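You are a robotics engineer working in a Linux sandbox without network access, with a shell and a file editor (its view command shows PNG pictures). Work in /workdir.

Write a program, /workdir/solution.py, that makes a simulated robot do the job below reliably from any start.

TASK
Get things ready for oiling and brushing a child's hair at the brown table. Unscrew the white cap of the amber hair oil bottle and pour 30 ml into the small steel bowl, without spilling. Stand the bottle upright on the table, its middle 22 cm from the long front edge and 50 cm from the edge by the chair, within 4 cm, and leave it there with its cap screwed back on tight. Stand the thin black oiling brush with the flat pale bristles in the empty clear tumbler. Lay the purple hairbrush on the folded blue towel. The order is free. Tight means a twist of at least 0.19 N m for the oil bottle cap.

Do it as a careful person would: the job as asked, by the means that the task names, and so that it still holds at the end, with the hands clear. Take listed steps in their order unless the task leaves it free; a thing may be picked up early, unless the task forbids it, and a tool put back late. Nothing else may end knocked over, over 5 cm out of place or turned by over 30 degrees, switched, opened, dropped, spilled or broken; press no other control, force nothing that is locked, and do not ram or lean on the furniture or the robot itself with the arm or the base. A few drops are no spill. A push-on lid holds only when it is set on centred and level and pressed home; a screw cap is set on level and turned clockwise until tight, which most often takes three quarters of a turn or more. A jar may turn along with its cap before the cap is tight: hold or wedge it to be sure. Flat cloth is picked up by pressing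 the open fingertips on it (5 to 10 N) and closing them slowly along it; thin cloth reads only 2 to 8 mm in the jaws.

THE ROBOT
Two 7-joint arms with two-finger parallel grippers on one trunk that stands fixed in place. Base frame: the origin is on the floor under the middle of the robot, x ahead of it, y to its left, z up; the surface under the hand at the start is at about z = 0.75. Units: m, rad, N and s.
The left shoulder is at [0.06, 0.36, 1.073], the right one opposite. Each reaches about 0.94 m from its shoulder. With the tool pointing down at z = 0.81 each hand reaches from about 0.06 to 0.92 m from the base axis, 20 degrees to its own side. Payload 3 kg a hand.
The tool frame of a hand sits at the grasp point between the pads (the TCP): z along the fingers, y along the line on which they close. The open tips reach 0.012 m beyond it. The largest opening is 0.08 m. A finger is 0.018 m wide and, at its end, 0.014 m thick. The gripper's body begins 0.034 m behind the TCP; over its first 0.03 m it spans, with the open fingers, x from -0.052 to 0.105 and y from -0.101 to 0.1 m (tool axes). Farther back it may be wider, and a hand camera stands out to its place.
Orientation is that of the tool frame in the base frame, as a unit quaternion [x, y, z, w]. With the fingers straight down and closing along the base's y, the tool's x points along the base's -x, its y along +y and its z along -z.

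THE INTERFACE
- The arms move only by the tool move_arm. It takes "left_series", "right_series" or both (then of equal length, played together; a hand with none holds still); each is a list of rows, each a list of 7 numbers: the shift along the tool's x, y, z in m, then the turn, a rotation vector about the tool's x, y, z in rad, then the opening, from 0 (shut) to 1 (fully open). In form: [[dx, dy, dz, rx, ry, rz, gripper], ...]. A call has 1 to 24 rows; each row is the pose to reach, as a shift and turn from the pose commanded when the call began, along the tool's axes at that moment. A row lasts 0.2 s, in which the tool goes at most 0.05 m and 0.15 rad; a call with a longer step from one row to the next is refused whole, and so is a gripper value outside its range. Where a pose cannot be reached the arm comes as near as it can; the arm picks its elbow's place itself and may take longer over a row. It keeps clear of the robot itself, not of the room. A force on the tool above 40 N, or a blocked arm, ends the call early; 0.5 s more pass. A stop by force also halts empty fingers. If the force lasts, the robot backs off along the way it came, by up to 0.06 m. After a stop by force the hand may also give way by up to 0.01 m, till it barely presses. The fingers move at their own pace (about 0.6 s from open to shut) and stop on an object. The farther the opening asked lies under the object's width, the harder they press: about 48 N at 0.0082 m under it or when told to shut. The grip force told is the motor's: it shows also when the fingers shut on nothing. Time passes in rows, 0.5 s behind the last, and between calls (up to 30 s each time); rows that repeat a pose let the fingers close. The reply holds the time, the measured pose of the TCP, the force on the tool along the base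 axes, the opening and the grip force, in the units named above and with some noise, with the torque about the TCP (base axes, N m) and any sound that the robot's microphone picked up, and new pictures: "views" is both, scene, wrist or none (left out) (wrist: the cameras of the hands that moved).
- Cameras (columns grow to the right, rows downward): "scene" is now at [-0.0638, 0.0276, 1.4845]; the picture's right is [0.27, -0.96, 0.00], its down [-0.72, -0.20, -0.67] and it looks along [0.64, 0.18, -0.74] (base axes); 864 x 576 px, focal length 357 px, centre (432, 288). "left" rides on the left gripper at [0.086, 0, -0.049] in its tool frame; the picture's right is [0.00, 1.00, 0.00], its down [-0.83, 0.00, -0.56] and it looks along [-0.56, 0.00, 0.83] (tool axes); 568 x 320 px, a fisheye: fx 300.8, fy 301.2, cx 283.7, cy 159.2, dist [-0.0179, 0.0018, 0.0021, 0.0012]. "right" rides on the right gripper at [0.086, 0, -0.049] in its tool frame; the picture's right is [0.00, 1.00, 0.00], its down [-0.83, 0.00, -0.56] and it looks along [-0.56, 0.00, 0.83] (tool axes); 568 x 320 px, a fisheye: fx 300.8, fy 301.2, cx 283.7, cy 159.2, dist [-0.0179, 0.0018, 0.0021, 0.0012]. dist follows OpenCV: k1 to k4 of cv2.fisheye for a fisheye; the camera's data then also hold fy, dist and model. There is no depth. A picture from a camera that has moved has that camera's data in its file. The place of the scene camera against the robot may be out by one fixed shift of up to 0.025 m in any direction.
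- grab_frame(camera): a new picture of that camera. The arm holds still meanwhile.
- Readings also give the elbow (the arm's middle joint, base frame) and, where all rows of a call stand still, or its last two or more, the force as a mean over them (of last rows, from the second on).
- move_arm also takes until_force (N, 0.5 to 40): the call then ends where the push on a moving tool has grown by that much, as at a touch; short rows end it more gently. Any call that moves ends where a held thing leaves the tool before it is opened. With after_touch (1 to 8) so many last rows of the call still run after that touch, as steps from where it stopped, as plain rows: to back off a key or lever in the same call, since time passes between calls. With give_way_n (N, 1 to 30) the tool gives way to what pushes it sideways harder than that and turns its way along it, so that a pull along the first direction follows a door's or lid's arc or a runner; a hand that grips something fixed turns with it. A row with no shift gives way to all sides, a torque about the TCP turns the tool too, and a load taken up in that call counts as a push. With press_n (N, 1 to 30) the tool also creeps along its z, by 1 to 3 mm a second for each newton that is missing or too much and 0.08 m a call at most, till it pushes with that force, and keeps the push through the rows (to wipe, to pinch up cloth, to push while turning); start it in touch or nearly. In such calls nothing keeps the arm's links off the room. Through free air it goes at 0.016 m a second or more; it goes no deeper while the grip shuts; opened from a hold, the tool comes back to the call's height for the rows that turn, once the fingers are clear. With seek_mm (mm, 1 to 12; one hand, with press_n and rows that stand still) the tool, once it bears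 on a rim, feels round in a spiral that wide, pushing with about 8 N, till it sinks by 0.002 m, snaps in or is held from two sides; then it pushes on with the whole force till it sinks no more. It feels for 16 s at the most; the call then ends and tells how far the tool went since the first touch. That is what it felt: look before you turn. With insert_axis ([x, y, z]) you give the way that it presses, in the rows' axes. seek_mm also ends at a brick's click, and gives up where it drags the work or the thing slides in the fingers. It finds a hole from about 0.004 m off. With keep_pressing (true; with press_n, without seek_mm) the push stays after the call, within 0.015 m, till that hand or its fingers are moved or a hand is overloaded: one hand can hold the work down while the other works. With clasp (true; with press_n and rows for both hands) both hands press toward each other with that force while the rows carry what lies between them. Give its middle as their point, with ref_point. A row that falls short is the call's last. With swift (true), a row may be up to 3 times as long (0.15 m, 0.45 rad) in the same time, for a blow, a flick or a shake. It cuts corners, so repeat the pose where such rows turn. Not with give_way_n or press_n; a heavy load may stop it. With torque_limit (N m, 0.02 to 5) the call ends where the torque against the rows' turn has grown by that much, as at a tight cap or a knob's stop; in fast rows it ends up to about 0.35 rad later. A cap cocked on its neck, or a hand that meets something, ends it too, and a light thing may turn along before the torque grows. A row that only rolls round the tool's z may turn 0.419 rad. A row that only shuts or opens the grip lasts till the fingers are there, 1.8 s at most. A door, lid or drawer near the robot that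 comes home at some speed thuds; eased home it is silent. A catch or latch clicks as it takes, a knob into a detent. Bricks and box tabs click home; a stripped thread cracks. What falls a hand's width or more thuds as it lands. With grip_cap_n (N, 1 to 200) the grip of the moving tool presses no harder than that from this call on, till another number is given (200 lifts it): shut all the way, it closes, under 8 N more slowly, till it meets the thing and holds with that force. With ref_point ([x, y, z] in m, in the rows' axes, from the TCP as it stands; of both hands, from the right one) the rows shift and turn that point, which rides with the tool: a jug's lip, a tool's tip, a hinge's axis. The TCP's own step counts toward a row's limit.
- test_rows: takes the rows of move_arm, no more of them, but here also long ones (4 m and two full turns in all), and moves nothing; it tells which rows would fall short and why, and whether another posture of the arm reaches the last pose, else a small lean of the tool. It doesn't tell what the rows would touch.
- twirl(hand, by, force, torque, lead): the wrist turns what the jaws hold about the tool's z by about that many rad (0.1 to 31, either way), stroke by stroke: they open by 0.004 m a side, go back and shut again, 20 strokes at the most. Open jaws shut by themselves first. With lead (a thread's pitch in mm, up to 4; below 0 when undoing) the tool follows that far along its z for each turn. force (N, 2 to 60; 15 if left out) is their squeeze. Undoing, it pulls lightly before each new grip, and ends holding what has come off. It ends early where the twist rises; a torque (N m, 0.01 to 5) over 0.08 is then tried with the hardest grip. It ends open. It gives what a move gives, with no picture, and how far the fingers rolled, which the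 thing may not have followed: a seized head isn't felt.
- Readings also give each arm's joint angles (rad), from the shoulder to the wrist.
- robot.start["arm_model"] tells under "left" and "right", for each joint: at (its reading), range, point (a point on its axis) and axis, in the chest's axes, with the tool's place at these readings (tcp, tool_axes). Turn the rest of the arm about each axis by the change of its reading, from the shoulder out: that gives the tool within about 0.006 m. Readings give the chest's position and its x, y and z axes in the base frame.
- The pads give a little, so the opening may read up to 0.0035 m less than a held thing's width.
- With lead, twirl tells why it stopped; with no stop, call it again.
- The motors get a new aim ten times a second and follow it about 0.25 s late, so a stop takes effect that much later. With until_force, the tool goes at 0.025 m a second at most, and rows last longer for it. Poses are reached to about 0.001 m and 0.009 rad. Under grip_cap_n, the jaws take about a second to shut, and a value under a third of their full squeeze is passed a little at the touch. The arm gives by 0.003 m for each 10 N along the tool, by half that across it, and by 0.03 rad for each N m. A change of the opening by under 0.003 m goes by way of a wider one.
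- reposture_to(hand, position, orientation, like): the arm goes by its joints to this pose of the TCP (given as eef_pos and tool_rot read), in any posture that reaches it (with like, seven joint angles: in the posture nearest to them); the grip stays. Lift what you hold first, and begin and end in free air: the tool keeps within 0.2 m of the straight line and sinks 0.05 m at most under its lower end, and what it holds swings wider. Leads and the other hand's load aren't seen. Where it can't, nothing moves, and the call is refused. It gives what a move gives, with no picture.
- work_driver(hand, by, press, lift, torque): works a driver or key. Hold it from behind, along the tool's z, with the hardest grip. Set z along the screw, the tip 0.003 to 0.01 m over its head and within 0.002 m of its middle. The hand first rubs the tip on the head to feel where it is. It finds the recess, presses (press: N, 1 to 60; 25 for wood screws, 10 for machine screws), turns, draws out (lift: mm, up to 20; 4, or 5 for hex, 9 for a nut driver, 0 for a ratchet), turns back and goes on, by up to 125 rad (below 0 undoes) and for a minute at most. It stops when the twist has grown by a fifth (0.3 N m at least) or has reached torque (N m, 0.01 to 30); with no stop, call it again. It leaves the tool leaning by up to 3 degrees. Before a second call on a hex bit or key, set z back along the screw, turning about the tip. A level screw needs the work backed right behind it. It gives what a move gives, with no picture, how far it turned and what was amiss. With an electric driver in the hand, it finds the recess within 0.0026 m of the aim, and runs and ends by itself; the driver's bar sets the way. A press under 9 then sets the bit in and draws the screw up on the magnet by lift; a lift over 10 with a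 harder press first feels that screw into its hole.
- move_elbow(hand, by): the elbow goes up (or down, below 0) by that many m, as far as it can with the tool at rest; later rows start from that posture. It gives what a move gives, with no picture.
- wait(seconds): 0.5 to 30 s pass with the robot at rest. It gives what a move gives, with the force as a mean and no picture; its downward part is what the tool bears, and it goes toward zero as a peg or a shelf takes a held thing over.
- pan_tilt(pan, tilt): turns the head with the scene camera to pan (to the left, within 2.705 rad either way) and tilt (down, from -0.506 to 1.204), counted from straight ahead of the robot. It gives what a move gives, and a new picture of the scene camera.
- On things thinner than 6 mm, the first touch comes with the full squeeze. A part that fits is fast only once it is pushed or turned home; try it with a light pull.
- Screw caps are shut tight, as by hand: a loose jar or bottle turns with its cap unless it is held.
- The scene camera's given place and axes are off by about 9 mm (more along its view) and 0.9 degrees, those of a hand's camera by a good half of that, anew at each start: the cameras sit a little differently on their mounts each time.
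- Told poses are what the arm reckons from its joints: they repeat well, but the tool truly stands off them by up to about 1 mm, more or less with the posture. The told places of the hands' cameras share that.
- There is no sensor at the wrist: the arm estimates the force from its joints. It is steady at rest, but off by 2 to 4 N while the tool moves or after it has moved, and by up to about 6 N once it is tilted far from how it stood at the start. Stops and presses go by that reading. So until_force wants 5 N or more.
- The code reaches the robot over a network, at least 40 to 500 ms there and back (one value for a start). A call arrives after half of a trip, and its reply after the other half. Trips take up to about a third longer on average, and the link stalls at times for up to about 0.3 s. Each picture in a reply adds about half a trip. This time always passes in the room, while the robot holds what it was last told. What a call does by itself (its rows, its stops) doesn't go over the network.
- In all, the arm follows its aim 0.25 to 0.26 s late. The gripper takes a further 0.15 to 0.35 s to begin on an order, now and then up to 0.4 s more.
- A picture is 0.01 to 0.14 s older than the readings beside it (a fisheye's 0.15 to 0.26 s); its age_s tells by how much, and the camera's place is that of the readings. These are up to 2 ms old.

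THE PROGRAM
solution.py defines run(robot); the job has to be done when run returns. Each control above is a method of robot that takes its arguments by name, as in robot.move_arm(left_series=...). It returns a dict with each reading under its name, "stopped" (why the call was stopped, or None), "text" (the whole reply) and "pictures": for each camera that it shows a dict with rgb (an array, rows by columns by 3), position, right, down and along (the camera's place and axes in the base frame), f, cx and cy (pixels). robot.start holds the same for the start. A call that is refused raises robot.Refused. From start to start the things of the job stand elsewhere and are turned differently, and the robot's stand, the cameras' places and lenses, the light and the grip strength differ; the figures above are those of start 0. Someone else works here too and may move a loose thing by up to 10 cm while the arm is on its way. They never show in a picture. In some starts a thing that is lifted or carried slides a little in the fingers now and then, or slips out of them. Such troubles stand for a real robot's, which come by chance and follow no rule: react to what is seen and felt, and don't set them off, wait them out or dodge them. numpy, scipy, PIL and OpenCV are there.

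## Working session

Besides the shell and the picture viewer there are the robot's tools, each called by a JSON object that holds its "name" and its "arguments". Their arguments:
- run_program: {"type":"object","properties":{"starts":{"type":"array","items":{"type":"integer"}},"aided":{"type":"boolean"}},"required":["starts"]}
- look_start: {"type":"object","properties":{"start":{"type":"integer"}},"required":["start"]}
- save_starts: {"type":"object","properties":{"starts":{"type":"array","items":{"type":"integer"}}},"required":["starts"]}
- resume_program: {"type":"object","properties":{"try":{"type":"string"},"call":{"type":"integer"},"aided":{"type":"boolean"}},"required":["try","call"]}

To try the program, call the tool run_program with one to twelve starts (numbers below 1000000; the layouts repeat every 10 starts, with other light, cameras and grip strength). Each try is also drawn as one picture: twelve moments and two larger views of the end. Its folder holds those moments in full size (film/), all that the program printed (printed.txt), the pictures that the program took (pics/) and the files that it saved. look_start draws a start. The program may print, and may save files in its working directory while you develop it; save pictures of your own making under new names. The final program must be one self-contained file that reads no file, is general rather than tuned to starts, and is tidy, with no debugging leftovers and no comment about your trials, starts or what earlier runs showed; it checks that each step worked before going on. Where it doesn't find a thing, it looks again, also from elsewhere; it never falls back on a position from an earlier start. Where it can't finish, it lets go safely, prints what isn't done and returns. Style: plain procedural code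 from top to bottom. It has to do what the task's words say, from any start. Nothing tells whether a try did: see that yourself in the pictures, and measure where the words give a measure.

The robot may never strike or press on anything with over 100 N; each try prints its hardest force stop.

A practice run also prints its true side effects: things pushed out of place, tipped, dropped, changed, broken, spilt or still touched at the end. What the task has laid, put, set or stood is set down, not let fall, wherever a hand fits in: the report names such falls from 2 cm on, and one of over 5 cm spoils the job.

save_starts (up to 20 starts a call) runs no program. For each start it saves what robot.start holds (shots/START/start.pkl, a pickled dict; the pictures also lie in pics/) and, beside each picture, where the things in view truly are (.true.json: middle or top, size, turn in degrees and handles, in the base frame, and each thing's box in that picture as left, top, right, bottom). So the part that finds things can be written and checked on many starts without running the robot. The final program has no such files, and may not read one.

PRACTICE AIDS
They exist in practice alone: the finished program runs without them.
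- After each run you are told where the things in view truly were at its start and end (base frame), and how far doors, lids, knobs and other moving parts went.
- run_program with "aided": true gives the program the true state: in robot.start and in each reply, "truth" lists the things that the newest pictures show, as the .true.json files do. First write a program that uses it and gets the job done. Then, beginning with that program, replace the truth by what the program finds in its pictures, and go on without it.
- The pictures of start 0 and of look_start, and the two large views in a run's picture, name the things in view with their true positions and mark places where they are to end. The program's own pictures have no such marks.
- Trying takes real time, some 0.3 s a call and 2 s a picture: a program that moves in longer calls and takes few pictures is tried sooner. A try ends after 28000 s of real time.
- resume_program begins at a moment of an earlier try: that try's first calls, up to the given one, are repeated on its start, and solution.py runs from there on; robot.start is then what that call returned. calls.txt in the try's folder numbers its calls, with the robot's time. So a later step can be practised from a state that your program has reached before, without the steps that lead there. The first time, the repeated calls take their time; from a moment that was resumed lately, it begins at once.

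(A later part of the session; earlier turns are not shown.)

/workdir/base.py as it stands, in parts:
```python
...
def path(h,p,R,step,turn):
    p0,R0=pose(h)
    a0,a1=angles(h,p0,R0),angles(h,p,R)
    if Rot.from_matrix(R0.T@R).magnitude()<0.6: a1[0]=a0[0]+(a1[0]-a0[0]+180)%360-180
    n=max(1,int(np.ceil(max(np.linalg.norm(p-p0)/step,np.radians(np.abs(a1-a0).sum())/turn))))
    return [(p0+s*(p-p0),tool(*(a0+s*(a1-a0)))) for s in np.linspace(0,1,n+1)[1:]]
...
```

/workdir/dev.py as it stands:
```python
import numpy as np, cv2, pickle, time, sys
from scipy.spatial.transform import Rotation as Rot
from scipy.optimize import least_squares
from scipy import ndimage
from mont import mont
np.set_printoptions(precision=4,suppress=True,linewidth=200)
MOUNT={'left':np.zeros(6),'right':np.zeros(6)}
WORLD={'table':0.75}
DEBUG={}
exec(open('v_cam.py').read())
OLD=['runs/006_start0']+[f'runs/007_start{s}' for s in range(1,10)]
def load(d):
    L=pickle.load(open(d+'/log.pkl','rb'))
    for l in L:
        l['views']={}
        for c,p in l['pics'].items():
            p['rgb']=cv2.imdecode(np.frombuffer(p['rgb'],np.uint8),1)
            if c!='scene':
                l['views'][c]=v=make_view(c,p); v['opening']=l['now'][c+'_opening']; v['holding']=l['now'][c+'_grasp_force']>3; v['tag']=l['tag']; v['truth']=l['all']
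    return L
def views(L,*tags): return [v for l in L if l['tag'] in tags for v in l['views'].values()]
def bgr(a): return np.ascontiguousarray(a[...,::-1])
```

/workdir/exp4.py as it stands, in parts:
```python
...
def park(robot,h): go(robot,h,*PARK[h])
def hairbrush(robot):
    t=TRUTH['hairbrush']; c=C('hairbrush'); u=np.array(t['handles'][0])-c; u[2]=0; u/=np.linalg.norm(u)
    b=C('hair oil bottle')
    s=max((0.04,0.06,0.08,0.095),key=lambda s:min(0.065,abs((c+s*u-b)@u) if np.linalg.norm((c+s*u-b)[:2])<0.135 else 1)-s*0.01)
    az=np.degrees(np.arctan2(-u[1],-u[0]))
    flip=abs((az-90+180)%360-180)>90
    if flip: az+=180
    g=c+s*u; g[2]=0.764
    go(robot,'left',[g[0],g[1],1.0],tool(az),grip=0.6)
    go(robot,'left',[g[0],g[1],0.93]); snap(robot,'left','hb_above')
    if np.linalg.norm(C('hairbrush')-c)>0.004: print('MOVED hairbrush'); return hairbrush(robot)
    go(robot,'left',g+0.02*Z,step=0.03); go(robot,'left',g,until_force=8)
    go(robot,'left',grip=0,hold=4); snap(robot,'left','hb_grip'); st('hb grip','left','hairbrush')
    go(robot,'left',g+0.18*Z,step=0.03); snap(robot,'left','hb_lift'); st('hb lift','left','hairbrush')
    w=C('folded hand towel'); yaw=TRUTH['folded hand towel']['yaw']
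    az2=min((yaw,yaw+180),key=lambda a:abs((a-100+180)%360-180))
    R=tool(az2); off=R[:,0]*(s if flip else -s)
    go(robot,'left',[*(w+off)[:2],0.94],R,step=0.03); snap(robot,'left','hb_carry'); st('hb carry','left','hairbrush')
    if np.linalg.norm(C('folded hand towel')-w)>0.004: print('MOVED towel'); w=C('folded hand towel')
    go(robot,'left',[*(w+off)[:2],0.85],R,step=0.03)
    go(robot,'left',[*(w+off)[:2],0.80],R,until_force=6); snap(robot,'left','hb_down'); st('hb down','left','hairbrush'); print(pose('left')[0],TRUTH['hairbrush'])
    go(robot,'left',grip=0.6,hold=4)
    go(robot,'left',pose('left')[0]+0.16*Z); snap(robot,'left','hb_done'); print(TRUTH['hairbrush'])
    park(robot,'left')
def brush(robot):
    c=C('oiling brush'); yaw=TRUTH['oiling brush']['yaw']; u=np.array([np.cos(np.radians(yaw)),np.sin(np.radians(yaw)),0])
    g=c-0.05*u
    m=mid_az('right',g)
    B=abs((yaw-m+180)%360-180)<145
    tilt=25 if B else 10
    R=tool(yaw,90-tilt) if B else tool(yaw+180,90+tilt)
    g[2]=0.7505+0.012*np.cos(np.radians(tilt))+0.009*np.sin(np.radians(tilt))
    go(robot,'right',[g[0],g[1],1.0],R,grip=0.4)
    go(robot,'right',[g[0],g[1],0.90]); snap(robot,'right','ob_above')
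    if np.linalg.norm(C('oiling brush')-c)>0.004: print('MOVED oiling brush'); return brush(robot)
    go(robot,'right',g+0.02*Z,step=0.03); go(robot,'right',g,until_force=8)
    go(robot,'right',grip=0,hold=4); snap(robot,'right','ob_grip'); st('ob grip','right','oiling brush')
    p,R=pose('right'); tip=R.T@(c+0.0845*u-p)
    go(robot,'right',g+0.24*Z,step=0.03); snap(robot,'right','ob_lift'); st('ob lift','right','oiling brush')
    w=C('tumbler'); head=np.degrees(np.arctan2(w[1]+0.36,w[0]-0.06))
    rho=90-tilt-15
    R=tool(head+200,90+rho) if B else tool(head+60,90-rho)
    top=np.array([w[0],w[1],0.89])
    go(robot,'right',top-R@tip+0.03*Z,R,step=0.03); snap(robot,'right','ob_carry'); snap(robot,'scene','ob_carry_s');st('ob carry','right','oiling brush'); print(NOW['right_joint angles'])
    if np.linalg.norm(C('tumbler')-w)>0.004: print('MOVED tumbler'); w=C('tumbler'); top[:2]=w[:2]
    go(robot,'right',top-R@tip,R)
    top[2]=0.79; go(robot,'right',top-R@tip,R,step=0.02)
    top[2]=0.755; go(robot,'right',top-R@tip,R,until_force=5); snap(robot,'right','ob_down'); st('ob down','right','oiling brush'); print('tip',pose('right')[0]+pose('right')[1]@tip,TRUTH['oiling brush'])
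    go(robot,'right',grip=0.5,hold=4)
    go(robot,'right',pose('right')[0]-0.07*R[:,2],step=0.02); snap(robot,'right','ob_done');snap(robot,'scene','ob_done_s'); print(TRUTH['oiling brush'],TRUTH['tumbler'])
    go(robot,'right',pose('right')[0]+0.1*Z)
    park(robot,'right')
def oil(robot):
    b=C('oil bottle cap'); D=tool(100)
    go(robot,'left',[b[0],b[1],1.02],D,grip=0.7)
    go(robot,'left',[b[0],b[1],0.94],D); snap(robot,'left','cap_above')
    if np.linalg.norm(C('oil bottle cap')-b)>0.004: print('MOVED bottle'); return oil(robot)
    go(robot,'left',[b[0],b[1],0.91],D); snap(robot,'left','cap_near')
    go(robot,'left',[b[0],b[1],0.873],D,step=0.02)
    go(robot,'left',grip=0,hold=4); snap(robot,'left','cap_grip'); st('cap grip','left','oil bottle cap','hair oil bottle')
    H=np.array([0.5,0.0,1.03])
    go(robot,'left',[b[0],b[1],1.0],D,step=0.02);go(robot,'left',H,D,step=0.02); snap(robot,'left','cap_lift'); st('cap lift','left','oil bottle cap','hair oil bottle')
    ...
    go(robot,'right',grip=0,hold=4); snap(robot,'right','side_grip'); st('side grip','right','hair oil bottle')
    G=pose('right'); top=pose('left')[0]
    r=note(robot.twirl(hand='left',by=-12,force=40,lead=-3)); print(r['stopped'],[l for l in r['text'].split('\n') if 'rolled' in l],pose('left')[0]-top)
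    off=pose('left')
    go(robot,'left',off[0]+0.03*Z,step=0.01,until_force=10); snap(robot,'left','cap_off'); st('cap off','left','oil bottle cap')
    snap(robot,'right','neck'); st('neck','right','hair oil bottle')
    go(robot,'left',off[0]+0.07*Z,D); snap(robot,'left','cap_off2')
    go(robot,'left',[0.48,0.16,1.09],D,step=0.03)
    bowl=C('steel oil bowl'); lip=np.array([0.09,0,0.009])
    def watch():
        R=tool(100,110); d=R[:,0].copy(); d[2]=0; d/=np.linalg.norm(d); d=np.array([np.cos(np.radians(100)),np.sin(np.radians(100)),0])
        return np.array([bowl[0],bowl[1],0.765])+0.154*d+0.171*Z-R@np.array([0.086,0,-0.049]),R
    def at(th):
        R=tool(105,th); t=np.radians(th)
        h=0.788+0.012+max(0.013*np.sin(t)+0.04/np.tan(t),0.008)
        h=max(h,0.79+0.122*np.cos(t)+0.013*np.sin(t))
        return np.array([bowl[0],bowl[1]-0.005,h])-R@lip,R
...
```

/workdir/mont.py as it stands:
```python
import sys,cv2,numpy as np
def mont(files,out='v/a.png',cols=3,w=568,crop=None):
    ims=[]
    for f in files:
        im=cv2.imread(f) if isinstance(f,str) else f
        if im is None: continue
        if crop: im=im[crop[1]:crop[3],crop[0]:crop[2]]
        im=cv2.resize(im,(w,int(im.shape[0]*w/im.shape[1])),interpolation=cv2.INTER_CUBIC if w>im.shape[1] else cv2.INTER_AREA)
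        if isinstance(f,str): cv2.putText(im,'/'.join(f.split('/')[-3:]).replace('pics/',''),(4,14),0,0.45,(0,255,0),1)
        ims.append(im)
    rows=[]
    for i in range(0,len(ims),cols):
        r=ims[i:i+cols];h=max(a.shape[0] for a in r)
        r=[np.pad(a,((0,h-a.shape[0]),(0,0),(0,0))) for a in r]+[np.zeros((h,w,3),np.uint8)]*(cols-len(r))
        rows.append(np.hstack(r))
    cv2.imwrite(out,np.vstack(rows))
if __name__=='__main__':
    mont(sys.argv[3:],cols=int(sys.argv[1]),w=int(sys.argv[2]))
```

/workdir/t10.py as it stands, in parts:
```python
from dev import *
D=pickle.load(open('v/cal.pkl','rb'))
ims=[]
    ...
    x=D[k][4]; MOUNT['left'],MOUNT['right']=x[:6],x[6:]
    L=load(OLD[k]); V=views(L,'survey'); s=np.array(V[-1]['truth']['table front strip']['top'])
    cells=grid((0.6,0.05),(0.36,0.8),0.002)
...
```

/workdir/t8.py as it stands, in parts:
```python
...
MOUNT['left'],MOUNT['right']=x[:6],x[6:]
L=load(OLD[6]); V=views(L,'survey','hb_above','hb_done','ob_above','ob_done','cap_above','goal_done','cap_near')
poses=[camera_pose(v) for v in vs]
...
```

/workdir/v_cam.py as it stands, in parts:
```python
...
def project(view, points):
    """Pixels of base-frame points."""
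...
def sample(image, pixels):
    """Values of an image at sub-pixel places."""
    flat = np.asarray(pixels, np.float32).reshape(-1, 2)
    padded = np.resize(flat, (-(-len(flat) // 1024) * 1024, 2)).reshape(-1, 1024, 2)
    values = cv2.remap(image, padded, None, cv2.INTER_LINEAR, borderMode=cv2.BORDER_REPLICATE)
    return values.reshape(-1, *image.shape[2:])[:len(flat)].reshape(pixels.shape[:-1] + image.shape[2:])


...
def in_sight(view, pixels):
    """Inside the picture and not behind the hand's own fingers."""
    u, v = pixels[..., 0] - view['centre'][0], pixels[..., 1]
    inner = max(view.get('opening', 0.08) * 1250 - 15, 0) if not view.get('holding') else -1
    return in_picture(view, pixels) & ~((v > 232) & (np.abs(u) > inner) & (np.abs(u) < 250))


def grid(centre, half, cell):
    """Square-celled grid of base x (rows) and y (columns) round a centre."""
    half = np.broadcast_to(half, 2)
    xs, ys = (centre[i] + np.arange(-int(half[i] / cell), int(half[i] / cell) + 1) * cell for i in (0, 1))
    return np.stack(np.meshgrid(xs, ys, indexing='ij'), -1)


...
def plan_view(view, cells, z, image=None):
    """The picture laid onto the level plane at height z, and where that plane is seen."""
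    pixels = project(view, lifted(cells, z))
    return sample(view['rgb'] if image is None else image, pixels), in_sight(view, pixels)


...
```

View /workdir/v/a.png

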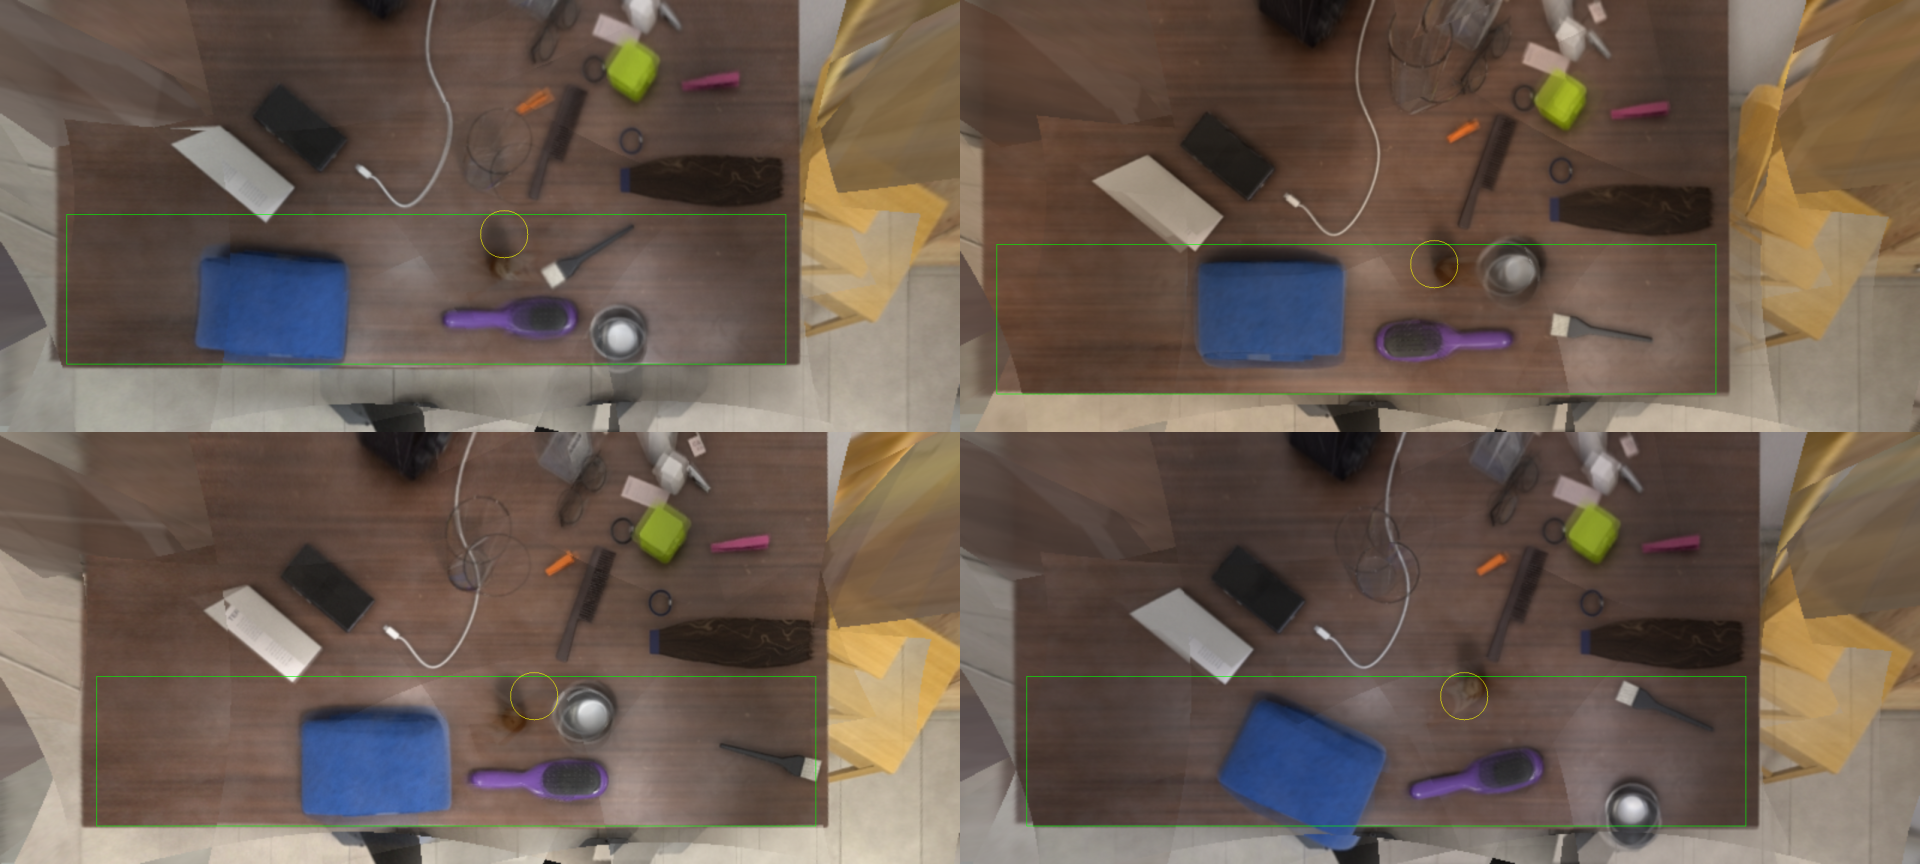

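```bash
cd /workdir
cat > t11.py <<'E'
from dev import *
import matplotlib; matplotlib.use('Agg'); import matplotlib.pyplot as plt
D=pickle.load(open('v/cal.pkl','rb'))
S={}
for k in range(10):
    x=D[k][4]; MOUNT['left'],MOUNT['right']=x[:6],x[6:]
    L=load(OLD[k]); V=views(L,'survey'); T=V[-1]['truth']
    def P(n,a,b,z):
        c=np.array(T[n].get('centre',T[n].get('top'))); y=np.radians(T[n].get('yaw',0)); return np.array([c[0]+a*np.cos(y)-b*np.sin(y),c[1]+a*np.sin(y)+b*np.cos(y),z])
    hs=np.sign((np.array(T['hairbrush']['handles'][0])-P('hairbrush',0,0,0))[:2]@(P('hairbrush',1,0,0)-P('hairbrush',0,0,0))[:2])
    pts={'towel':[P('folded hand towel',a,b,0.8) for a in(-.07,0,.07) for b in(-.05,.05)],
     'purple':[P('hairbrush',hs*a,0,0.765) for a in(.04,.06,.08,.1)],'hbpad':[P('hairbrush',-hs*a,0,0.775) for a in(.04,.06,.08)],
     'pale':[P('oiling brush',.073,b,0.755) for b in(-.008,0,.008)],'black':[P('oiling brush',a,0,0.755) for a in(.05,.04,.02,-.02)],
     'cap':[P('oil bottle cap',0,0,z) for z in(0.879,.872)],'amber':[P('oil bottle cap',0,0,z) for z in(0.835,.82,.8)],
     'bowl':[P('steel oil bowl',a,b,0.788) for a in(-.02,.02) for b in(-.02,.02)],
     'table':[P('table front strip',a,b,0.75) for a in(-.55,-.5,.55,-.1,.1,.3) for b in(.12,.15)]}
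    for v in V:
        lg=np.log(cv2.GaussianBlur(v['rgb'].astype(np.float32),(0,0),0.8)+10); f=np.dstack([lg[...,0]-lg[...,1],lg[...,2]-lg[...,1],lg.mean(2)])
        a,s=plan_view(v,grid((0.6,0),(0.24,0.44),0.01),0.75,f); med=np.median(a[s],0); S.setdefault('med',[]).append([*med,0])
        for n,p in pts.items():
            px=project(v,np.array(p)); ok=in_sight(v,px)
            for q in sample(f,px)[ok]: S.setdefault(n,[]).append([*q,q[2]-med[2]])
fig,ax=plt.subplots(1,2,figsize=(18,9))
for n,a in S.items():
    a=np.array(a); print(n.ljust(7),np.round(np.percentile(a,[5,50,95],axis=0).T.ravel(),2)); ax[0].plot(a[:,0],a[:,1],'.',label=n,ms=3); ax[1].plot(a[:,0],a[:,3],'.',ms=3)
ax[0].legend();ax[0].grid();ax[1].grid(); plt.tight_layout(); plt.savefig('v/a.png',dpi=90)
E
python3 t11.py
```

```text
Traceback (most recent call last):
  File "/workdir/t11.py", line 2, in <module>
    import matplotlib; matplotlib.use('Agg'); import matplotlib.pyplot as plt
    ^^^^^^^^^^^^^^^^^
ModuleNotFoundError: No module named 'matplotlib'
```

```bash
cd /workdir; python3 - <<'E'
s=open('t11.py').read().replace("import matplotlib; matplotlib.use('Agg'); import matplotlib.pyplot as plt\n","")
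s=s[:s.index('fig,ax')]+"""for n,a in S.items():
    a=np.array(a); print(n.ljust(7),*[np.round(np.percentile(a[:,i],[1,10,50,90,99]),2) for i in range(4)])
"""
open('t11.py','w').write(s)
E
python3 t11.py
```

```text
med     [0.14 0.18 0.21 0.26 0.28] [-0.2  -0.18 -0.13 -0.09 -0.06] [4.29 4.34 4.46 4.57 4.68] [0. 0. 0. 0. 0.]
purple  [0.11 0.26 0.32 0.37 0.4 ] [0.26 0.43 0.56 0.62 0.65] [4.6  4.69 4.81 4.95 5.17] [0.23 0.3  0.36 0.47 0.69]
hbpad   [-0.03 -0.    0.02  0.07  0.08] [-0.1  -0.07 -0.01  0.03  0.05] [3.76 3.87 4.03 4.27 4.47] [-0.64 -0.53 -0.39 -0.24 -0.04]
pale    [-0.    0.01  0.04  0.08  0.47] [-0.63 -0.14 -0.09 -0.04 -0.03] [4.34 4.96 5.2  5.37 5.44] [-0.1   0.45  0.73  0.97  1.03]
black   [-0.02 -0.01  0.03  0.07  0.14] [-0.11 -0.05 -0.01  0.04  0.06] [3.67 3.94 4.26 4.83 5.05] [-0.85 -0.49 -0.16  0.35  0.63]
cap     [-0.02 -0.01  0.    0.05  0.1 ] [-0.1  -0.06 -0.01  0.    0.01] [4.93 5.34 5.48 5.58 5.58] [0.52 0.91 1.05 1.1  1.19]
amber   [0.   0.14 0.52 0.58 0.62] [-1.09 -1.01 -0.68 -0.18 -0.03] [3.73 3.85 4.21 4.81 5.53] [-0.74 -0.58 -0.21  0.4   1.06]
bowl    [-0.03 -0.02  0.01  0.05  0.09] [-0.08 -0.06 -0.01  0.03  0.05] [4.11 4.25 4.53 5.26 5.57] [-0.35 -0.19  0.09  0.78  1.04]
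table   [0.02 0.16 0.23 0.29 0.52] [-0.65 -0.21 -0.15 -0.09  0.01] [3.51 4.09 4.44 4.66 5.1 ] [-0.94 -0.34 -0.01  0.15  0.52]
towel   [-0.43 -0.4  -0.32 -0.16  0.1 ] [-0.02  0.3   0.43  0.5   0.53] [4.27 4.43 4.6  4.81 5.01] [-0.17 -0.01  0.14  0.34  0.45]
```

```bash
cd /workdir; cat > t12.py <<'E'
from dev import *
D=pickle.load(open('v/cal.pkl','rb'))
ims=[]
for name,tags,z,ks in(('hairbrush',('hb_above',),0.763,(0,2,3)),('oiling brush',('ob_above',),0.754,(0,2,3)),('hairbrush',('survey',),0.763,(2,)),('oiling brush',('survey',),0.754,(2,))):
  for k in ks:
    x=D[k][4]; MOUNT['left'],MOUNT['right']=x[:6],x[6:]
    L=load(OLD[k]); V=views(L,*tags); v=V[0]; t=v['truth'][name]; c=np.array(t['centre']); y=np.radians(t['yaw'])
    g=grid((0,0),(0.05,0.14),0.0003)[...,::-1]; R=np.array([[np.cos(y),-np.sin(y)],[np.sin(y),np.cos(y)]])
    a,s=plan_view(v,g@R.T+c[:2],z); a=bgr(a); a=cv2.convertScaleAbs(a,alpha=1.3)
    for i in range(-14,15,2):
        u=int((i*0.01+0.14)/0.0003); cv2.line(a,(u,0),(u,12),(0,255,0),1); cv2.putText(a,str(i),(u-8,26),0,0.45,(0,255,0),1)
        for j in range(-4,5,2): cv2.circle(a,(u,int((j*0.01+0.05)/0.0003)),1,(0,255,0),-1)
    ims.append(a)
mont(ims,cols=2,w=933)
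E
python3 t12.py
```

```text
(no output)
```

View /workdir/v/a.png

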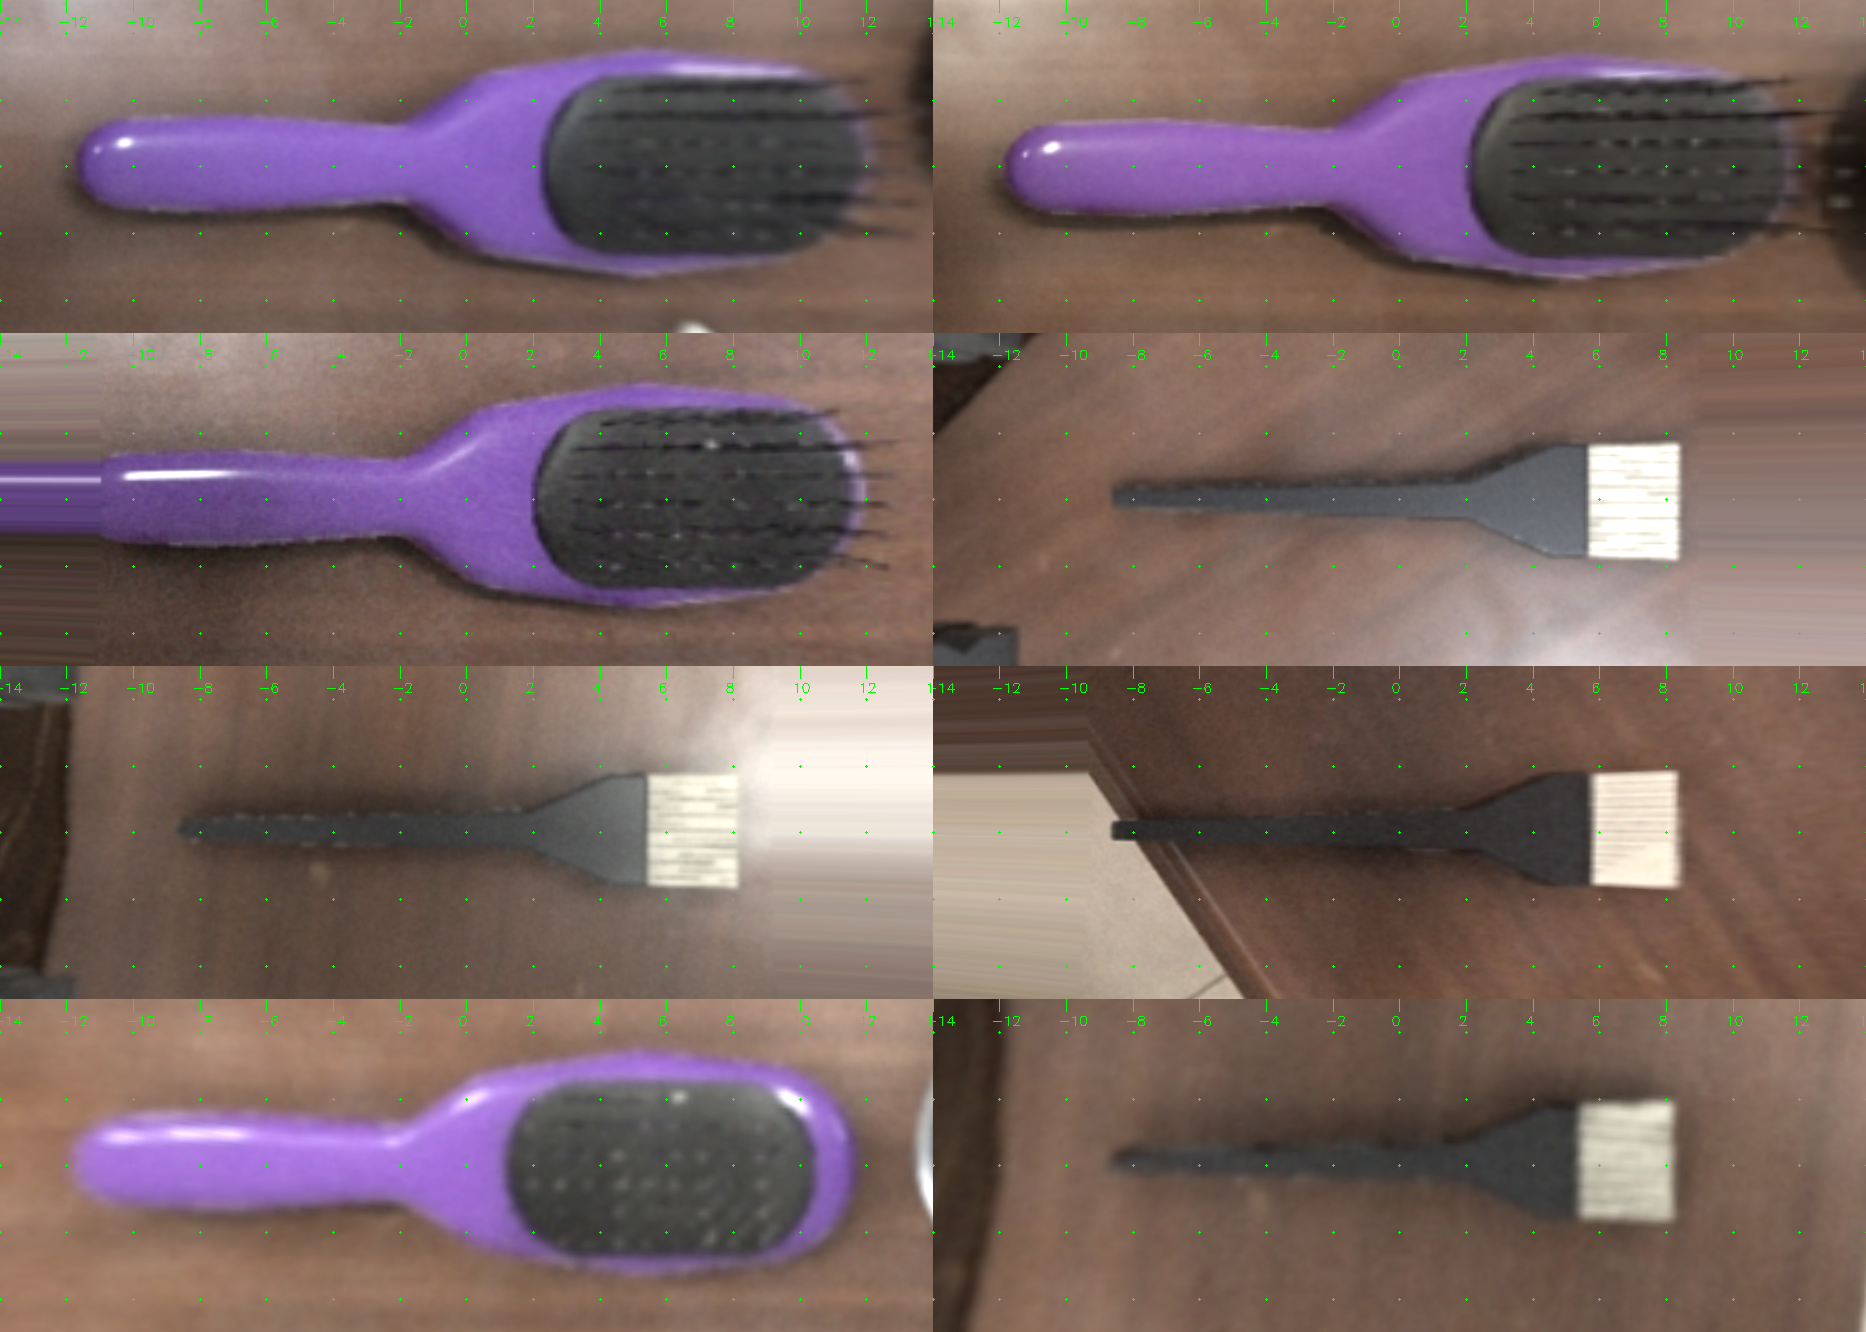

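```bash
mkdir -p /workdir/src; cd /workdir; cat > src/a_head.py <<'E'
"""Gets a table ready for oiling and brushing hair.

The hand cameras survey the table.  The hairbrush then goes onto the towel and the oiling
brush into the tumbler.  Last, the left hand passes the bottle to the right hand, unscrews the
cap and watches the bowl while the right hand pours, screws the cap back on and stands the
bottle on its place.  Units are m, s, N and ml; angles are in degrees unless named otherwise.
"""
import cv2
import numpy as np
from scipy.optimize import least_squares
from scipy.spatial.transform import Rotation as Rot

TABLE = 0.75
UP = np.array([0.0, 0.0, 1.0])
HANDS = ('left', 'right')

NOW = {}        # the newest readings
GRIP = {}       # the opening last asked of each hand
MOUNT = {}      # shift and turn of each hand camera against its told pose
PLACES = {}     # x, y and heading of the things, as last seen


class Trouble(Exception):
    """A step could not be done."""

E
cat > src/b_cam.py <<'E'

# ---------------------------------------------------------------- cameras

def ramp(values, none, full):
    return np.clip((values - none) / (full - none), 0, 1).astype(np.float32)


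def make_view(hand, picture, readings):
    """A hand camera's picture with its told pose, its lens and its maps of the telling colours."""
    rgb = np.ascontiguousarray(picture['rgb']).astype(np.float32)
    logs = np.log(cv2.GaussianBlur(rgb, (0, 0), 0.7) + 10)
    red, blue = logs[..., 0] - logs[..., 1], logs[..., 2] - logs[..., 1]
    light = logs.mean(2) - np.median(logs[:230].mean(2))
    grey = ramp(np.abs(red), 0.17, 0.07) * ramp(np.abs(blue + 0.03), 0.25, 0.15)
    axes = np.array([picture['right'], picture['down'], picture['along']]).T
    return dict(hand=hand, rgb=rgb, opening=readings[hand + '_opening'],
                tcp=np.array(readings[hand + '_eef_pos'], float),
                tool=Rot.from_quat(readings[hand + '_tool_rot']).as_matrix(),
                told_at=np.array(picture['position'], float), told_axes=Rot.from_matrix(axes).as_matrix(),
                focal=np.array([picture['f'], picture['fy']]),
                centre=np.array([picture['cx'], picture['cy']]), dist=np.array(picture['dist'], float),
                light=light, grey=grey, pale=ramp(light, -0.1, 0.8) * ramp(red, 0.25, 0.12),
                black=grey * ramp(light, 0.7, 0.2),
                purple=ramp(red, 0.05, 0.2) * ramp(blue, 0.1, 0.4),
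                blue=ramp(red, -0.04, -0.16) * ramp(blue, 0.1, 0.25),
                amber=ramp(red, 0.28, 0.44) * ramp(blue, -0.28, -0.55),
                wood=ramp(red, 0.08, 0.15) * ramp(blue, -0.5, -0.35) * ramp(light, 0.7, 0.4))


def camera_pose(view, mount=None):
    """Place and axes of the camera, corrected for how it sits on its mount."""
    mount = MOUNT[view['hand']] if mount is None else mount
    axes = view['told_axes']
    return view['told_at'] + axes @ mount[:3], axes @ Rot.from_rotvec(mount[3:]).as_matrix()


def lens_factor(view, angle):
    a2, k = angle * angle, view['dist']
    return 1 + a2 * (k[0] + a2 * (k[1] + a2 * (k[2] + a2 * k[3])))


def project(view, points, mount=None):
    """Pixels of base-frame points."""
    at, axes = camera_pose(view, mount)
    local = (np.asarray(points) - at) @ axes
    off_axis = np.hypot(local[..., 0], local[..., 1]) + 1e-12
    angle = np.arctan2(off_axis, local[..., 2])
    scale = angle * lens_factor(view, np.minimum(angle, 1.3)) / off_axis
    return view['centre'] + view['focal'] * local[..., :2] * scale[..., None]


def sample(image, pixels):
    """Values of an image at sub-pixel places."""
    flat = np.asarray(pixels, np.float32).reshape(-1, 2)
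    padded = np.resize(flat, (len(flat) // 1024 + 1, 1024, 2))
    values = cv2.remap(image, padded, None, cv2.INTER_LINEAR, borderMode=cv2.BORDER_REPLICATE)
    return values.reshape(-1, *image.shape[2:])[:len(flat)].reshape(pixels.shape[:-1] + image.shape[2:])


def in_picture(view, pixels):
    return ((pixels > 2) & (pixels < np.array(view['rgb'].shape[1::-1]) - 3)).all(-1)


def finger_corners(view):
    """Base-frame places of the corners where the black pads meet the grey fingers."""
    side = view['opening'] / 2 + 0.00985
    return view['tcp'] + np.array([[0.009, -side, -0.00406], [0.009, side, -0.00406]]) @ view['tool'].T


def in_sight(view, pixels):
    """Inside the picture and not behind the hand's own fingers."""
    (left, row), (right, _) = project(view, finger_corners(view))
    u, below = pixels[..., 0], pixels[..., 1] - row
    outside = np.maximum(left - u, u - right)
    return in_picture(view, pixels) & ~((below > -45) & (outside > -54) & (outside < 65 + 1.2 * below))


def grid(centre, half, cell):
    """Square-celled grid of base x (rows) and y (columns) round a centre."""
    counts = np.round(np.broadcast_to(half, 2) / cell)
    xs, ys = (centre[i] + np.arange(-counts[i], counts[i] + 1) * cell for i in (0, 1))
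    return np.stack(np.meshgrid(xs, ys, indexing='ij'), -1)


def lifted(xy, z):
    xy = np.asarray(xy, float)[..., :2]
    return np.concatenate([xy, np.broadcast_to(z, xy.shape[:-1])[..., None]], -1)


def plan_view(view, kind, cells, z):
    """One of a view's maps laid onto the level plane at height z, and how well it is seen there."""
    points = lifted(cells, z)
    pixels = project(view, points)
    rays = camera_pose(view)[0] - points
    steepness = rays[..., 2] / np.linalg.norm(rays, axis=-1)
    return sample(view[kind], pixels), in_sight(view, pixels) * ramp(steepness, 0.45, 1.0) ** 2


def peak_offset(three):
    """Sub-sample place of a peak from the three values round it."""
    return 0.5 * (three[0] - three[2]) / np.minimum(three[0] - 2 * three[1] + three[2], -1e-9)


def best_match(image, patch):
    """Sub-pixel row and column of a patch's best place in an image, its score and its sharpness."""
    score = cv2.matchTemplate(image, patch, cv2.TM_CCOEFF_NORMED)
    r, c = np.unravel_index(score.argmax(), score.shape)
    if not (0 < r < score.shape[0] - 1 and 0 < c < score.shape[1] - 1):
        return None, 0, 0
    near = score[r - 1:r + 2, c - 1:c + 2]
    twist = (near[0, 0] + near[2, 2] - near[0, 2] - near[2, 0]) / 4
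    bend = -np.array([[np.diff(near[:, 1], 2)[0], twist], [twist, np.diff(near[1], 2)[0]]])
    slope = np.array([near[2, 1] - near[0, 1], near[1, 2] - near[1, 0]]) / 2
    sharpness = np.linalg.eigvalsh(bend)[0]
    if sharpness < 0.01:
        return None, 0, 0
    return np.array([r, c]) + np.linalg.solve(bend, slope), score[r, c], sharpness


def see_finger_corners(views):
    """Pixels of the two finger corners in one camera's views, or None."""
    steady = np.median([view['rgb'].mean(2) for view in views], axis=0).astype(np.float32)
    down, across = np.mgrid[-8:9, -8:9]
    found = []
    for side, guess in zip((1, -1), project(views[0], finger_corners(views[0]))):
        inside_pad = np.minimum(0.927 * side * across + 0.375 * down, 0.809 * side * across - 0.588 * down)
        u, v = np.round(guess).astype(int) - 50
        place, score, _ = best_match(steady[v:v + 101, u:u + 101], ramp(inside_pad, 1, -1))
        if score < 0.8:
            return None
        found.append(place[::-1] + (u + 8, v + 8))
    return np.array(found)


def match_views(views, reach):
    """Pairs of rays, in their cameras' axes, to the same small marks on the table."""
    cell, half = 0.0015, 8
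    span = half + reach
    cells = grid((0.6, 0.0), (0.3, 0.55), cell)
    maps = []
    for view in views:
        light, weight = plan_view(view, 'light', cells, TABLE)
        seen = cv2.erode((weight > 0.2).astype(np.uint8), np.ones((2 * span + 1,) * 2), borderValue=0)
        maps.append((light - cv2.GaussianBlur(light, (0, 0), 6), seen))
    poses = [camera_pose(view) for view in views]
    index, rays = [], []
    for i, (first, seen) in enumerate(maps):
        corners = cv2.goodFeaturesToTrack(first, 200, 0.002, 8, mask=seen, blockSize=9)
        for c, r in [] if corners is None else corners[:, 0].astype(int):
            for j, (second, also_seen) in enumerate(maps):
                if j == i or not also_seen[r, c]:
                    continue
                place, score, sharpness = best_match(second[r - span:r + span + 1, c - span:c + span + 1],
                                                     first[r - half:r + half + 1, c - half:c + half + 1])
                if score > 0.8 and sharpness > 0.035:
                    spots = cells[r, c], cells[r, c] + (place - reach) * cell
                    index.append((i, j))
                    rays.append([(lifted(spot, TABLE) - poses[k][0]) @ poses[k][1]
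                                 for k, spot in zip((i, j), spots)])
    return np.array(index, int).reshape(-1, 2), np.array(rays).reshape(-1, 2, 3)


def calibrate(views):
    """Finds how the cameras sit on the hands, from the fingers and from marks seen in several views."""
    own = {hand: [view for view in views if view['hand'] == hand] for hand in HANDS}
    corners = {hand: see_finger_corners(own[hand]) for hand in HANDS}

    def misfit(x):
        mounts = dict(zip(HANDS, x.reshape(2, 6)))
        poses = [camera_pose(view, mounts[view['hand']]) for view in views]
        at, axes = (np.array(part)[index] for part in zip(*poses))
        ways = np.einsum('nsij,nsj->nsi', axes, rays)
        slope = ways[..., :2] / ways[..., 2:]
        spots = at[..., :2] + slope * (TABLE - at[..., 2:])
        gap, parallax = spots[:, 0] - spots[:, 1], slope[:, 0] - slope[:, 1]
        size = np.linalg.norm(parallax, axis=1) + 1e-9
        across = (gap[:, 0] * parallax[:, 1] - gap[:, 1] * parallax[:, 0]) / size
        along = (gap * parallax).sum(1) / size + 0.002 * size
        marks = np.r_[across, along * 0.001 / np.hypot(0.001, 0.006 * size)] / 0.001
        parts = [np.sign(marks) * np.sqrt(np.log1p(marks ** 2) * 100 / (len(index) + 100)), x / 0.007]
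        for hand in HANDS:
            if corners[hand] is not None:
                pixels = [project(view, finger_corners(view), mounts[hand]) for view in own[hand]]
                parts.append((np.mean(pixels, axis=0) - corners[hand]).ravel() / 0.5)
        return np.concatenate(parts)

    index, rays = np.zeros((0, 2), int), np.zeros((0, 2, 3))
    for reach in (None, 8, 4):
        if reach:
            index, rays = match_views(views, reach)
        fit = least_squares(misfit, np.r_[MOUNT['left'], MOUNT['right']], x_scale=0.005, max_nfev=40)
        MOUNT.update(zip(HANDS, fit.x.reshape(2, 6)))
    return len(index) > 100 and all(corners[hand] is not None for hand in HANDS)

E
cat > dev.py <<'E'
import pickle, time, sys, glob, os
from mont import mont
for f in sorted(glob.glob('/workdir/src/[a-d]_*.py')): exec(compile(open(f).read(),f,'exec'))
np.set_printoptions(precision=4,suppress=True,linewidth=200)
def zero(): MOUNT.update(left=np.zeros(6),right=np.zeros(6))
zero()
OLD=['runs/006_start0']+[f'runs/007_start{s}' for s in range(1,10)]
def load(d): return pickle.load(open(d+'/log.pkl','rb'))
def views(L,*tags):
    out=[]
    for l in L:
        if l['tag'] in tags or not tags:
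            for c,p in l['pics'].items():
                if c=='scene': continue
                v=make_view(c,dict(p,rgb=cv2.imdecode(np.frombuffer(p['rgb'],np.uint8),1)),l['now']); v['tag']=l['tag']; v['truth']=l.get('all'); v['now']=l['now']; out.append(v)
    return out
def cal(d,L=None):
    f=d+'/mount.npy'; zero()
    if not os.path.exists(f): calibrate(views(L or load(d),'survey')); np.save(f,np.array([MOUNT[h] for h in HANDS]))
    MOUNT.update(zip(HANDS,np.load(f)))
def bgr(a): return np.ascontiguousarray(np.clip(a[...,::-1],0,255).astype(np.uint8))
def dots(im,px,col=(0,255,0),k=1):
    for p in np.reshape(px,(-1,2)): cv2.circle(im,(int(round(((p[0]+.5)*k-.5)*8)),int(round(((p[1]+.5)*k-.5)*8))),8,col,-1,cv2.LINE_AA,3)
E
cat > t1.py <<'E'
from dev import *
for d in OLD:
    L=load(d)
    for tags in(('survey',),):
        zero();t=time.time(); V=views(L,*tags)
        ok=calibrate(V); np.save(d+'/mount.npy',np.array([MOUNT[h] for h in HANDS]))
        print(d[-6:],np.round(MOUNT['left']*1000,1),np.round(MOUNT['right']*1000,1),ok,round(time.time()-t,1),len(match_views(V,4)[0]))
E
python3 t1.py
```

```text
start0 [-5.8  0.5 -1.7 -5.  -3.8 -0.7] [ -1.7  -0.4   2.4 -10.6  -1.8   1.4] True 3.8 766
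start1 [-2.6 -0.5 -9.5 -0.3 -2.1 -5. ] [ -2.3  -0.8  10.6 -10.3   7.5  -4.6] True 3.3 1020
start2 [ 5.8 -3.2 -9.1 -8.4 -7.2  1.2] [ 2.  -2.7  1.5 -8.4 16.1 -8.4] True 3.4 997
start3 [-2.  -0.6 -0.4 -0.4  0.4  9.7] [  1.9   2.4   3.9  -6.   12.8 -14.1] True 3.1 550
start4 [ 3.  -1.2  0.2 -4.5  2.4  8.6] [-1.1  2.4 -1.3 -2.2  1.5  8.1] True 3.3 1203
start5 [  2.9   0.1   4.3 -13.6  -1.6   3.5] [  0.9  -4.1 -12.1   0.1   3.6  -3.8] True 3.3 953
start6 [ 2.3  1.   6.3 -0.3  7.2  2. ] [ 5.   1.9 -0.7 -8.   2.7  1.2] True 2.8 623
start7 [ 0.1 -4.6 -1.3 -8.6 -5.9 10.6] [  0.6   5.2   3.8 -11.3  -2.2   9. ] True 2.8 798
start8 [-0.2 -0.9  6.4 -8.  -7.   3.5] [  0.3   0.2  -3.6 -22.1  11.7   9.6] True 2.9 1110
start9 [ -2.1  -3.5   5.9 -10.1  -4.2  -1.7] [-1.9  0.1 -2.6  2.9  0.3 -9.4] True 2.7 807
```

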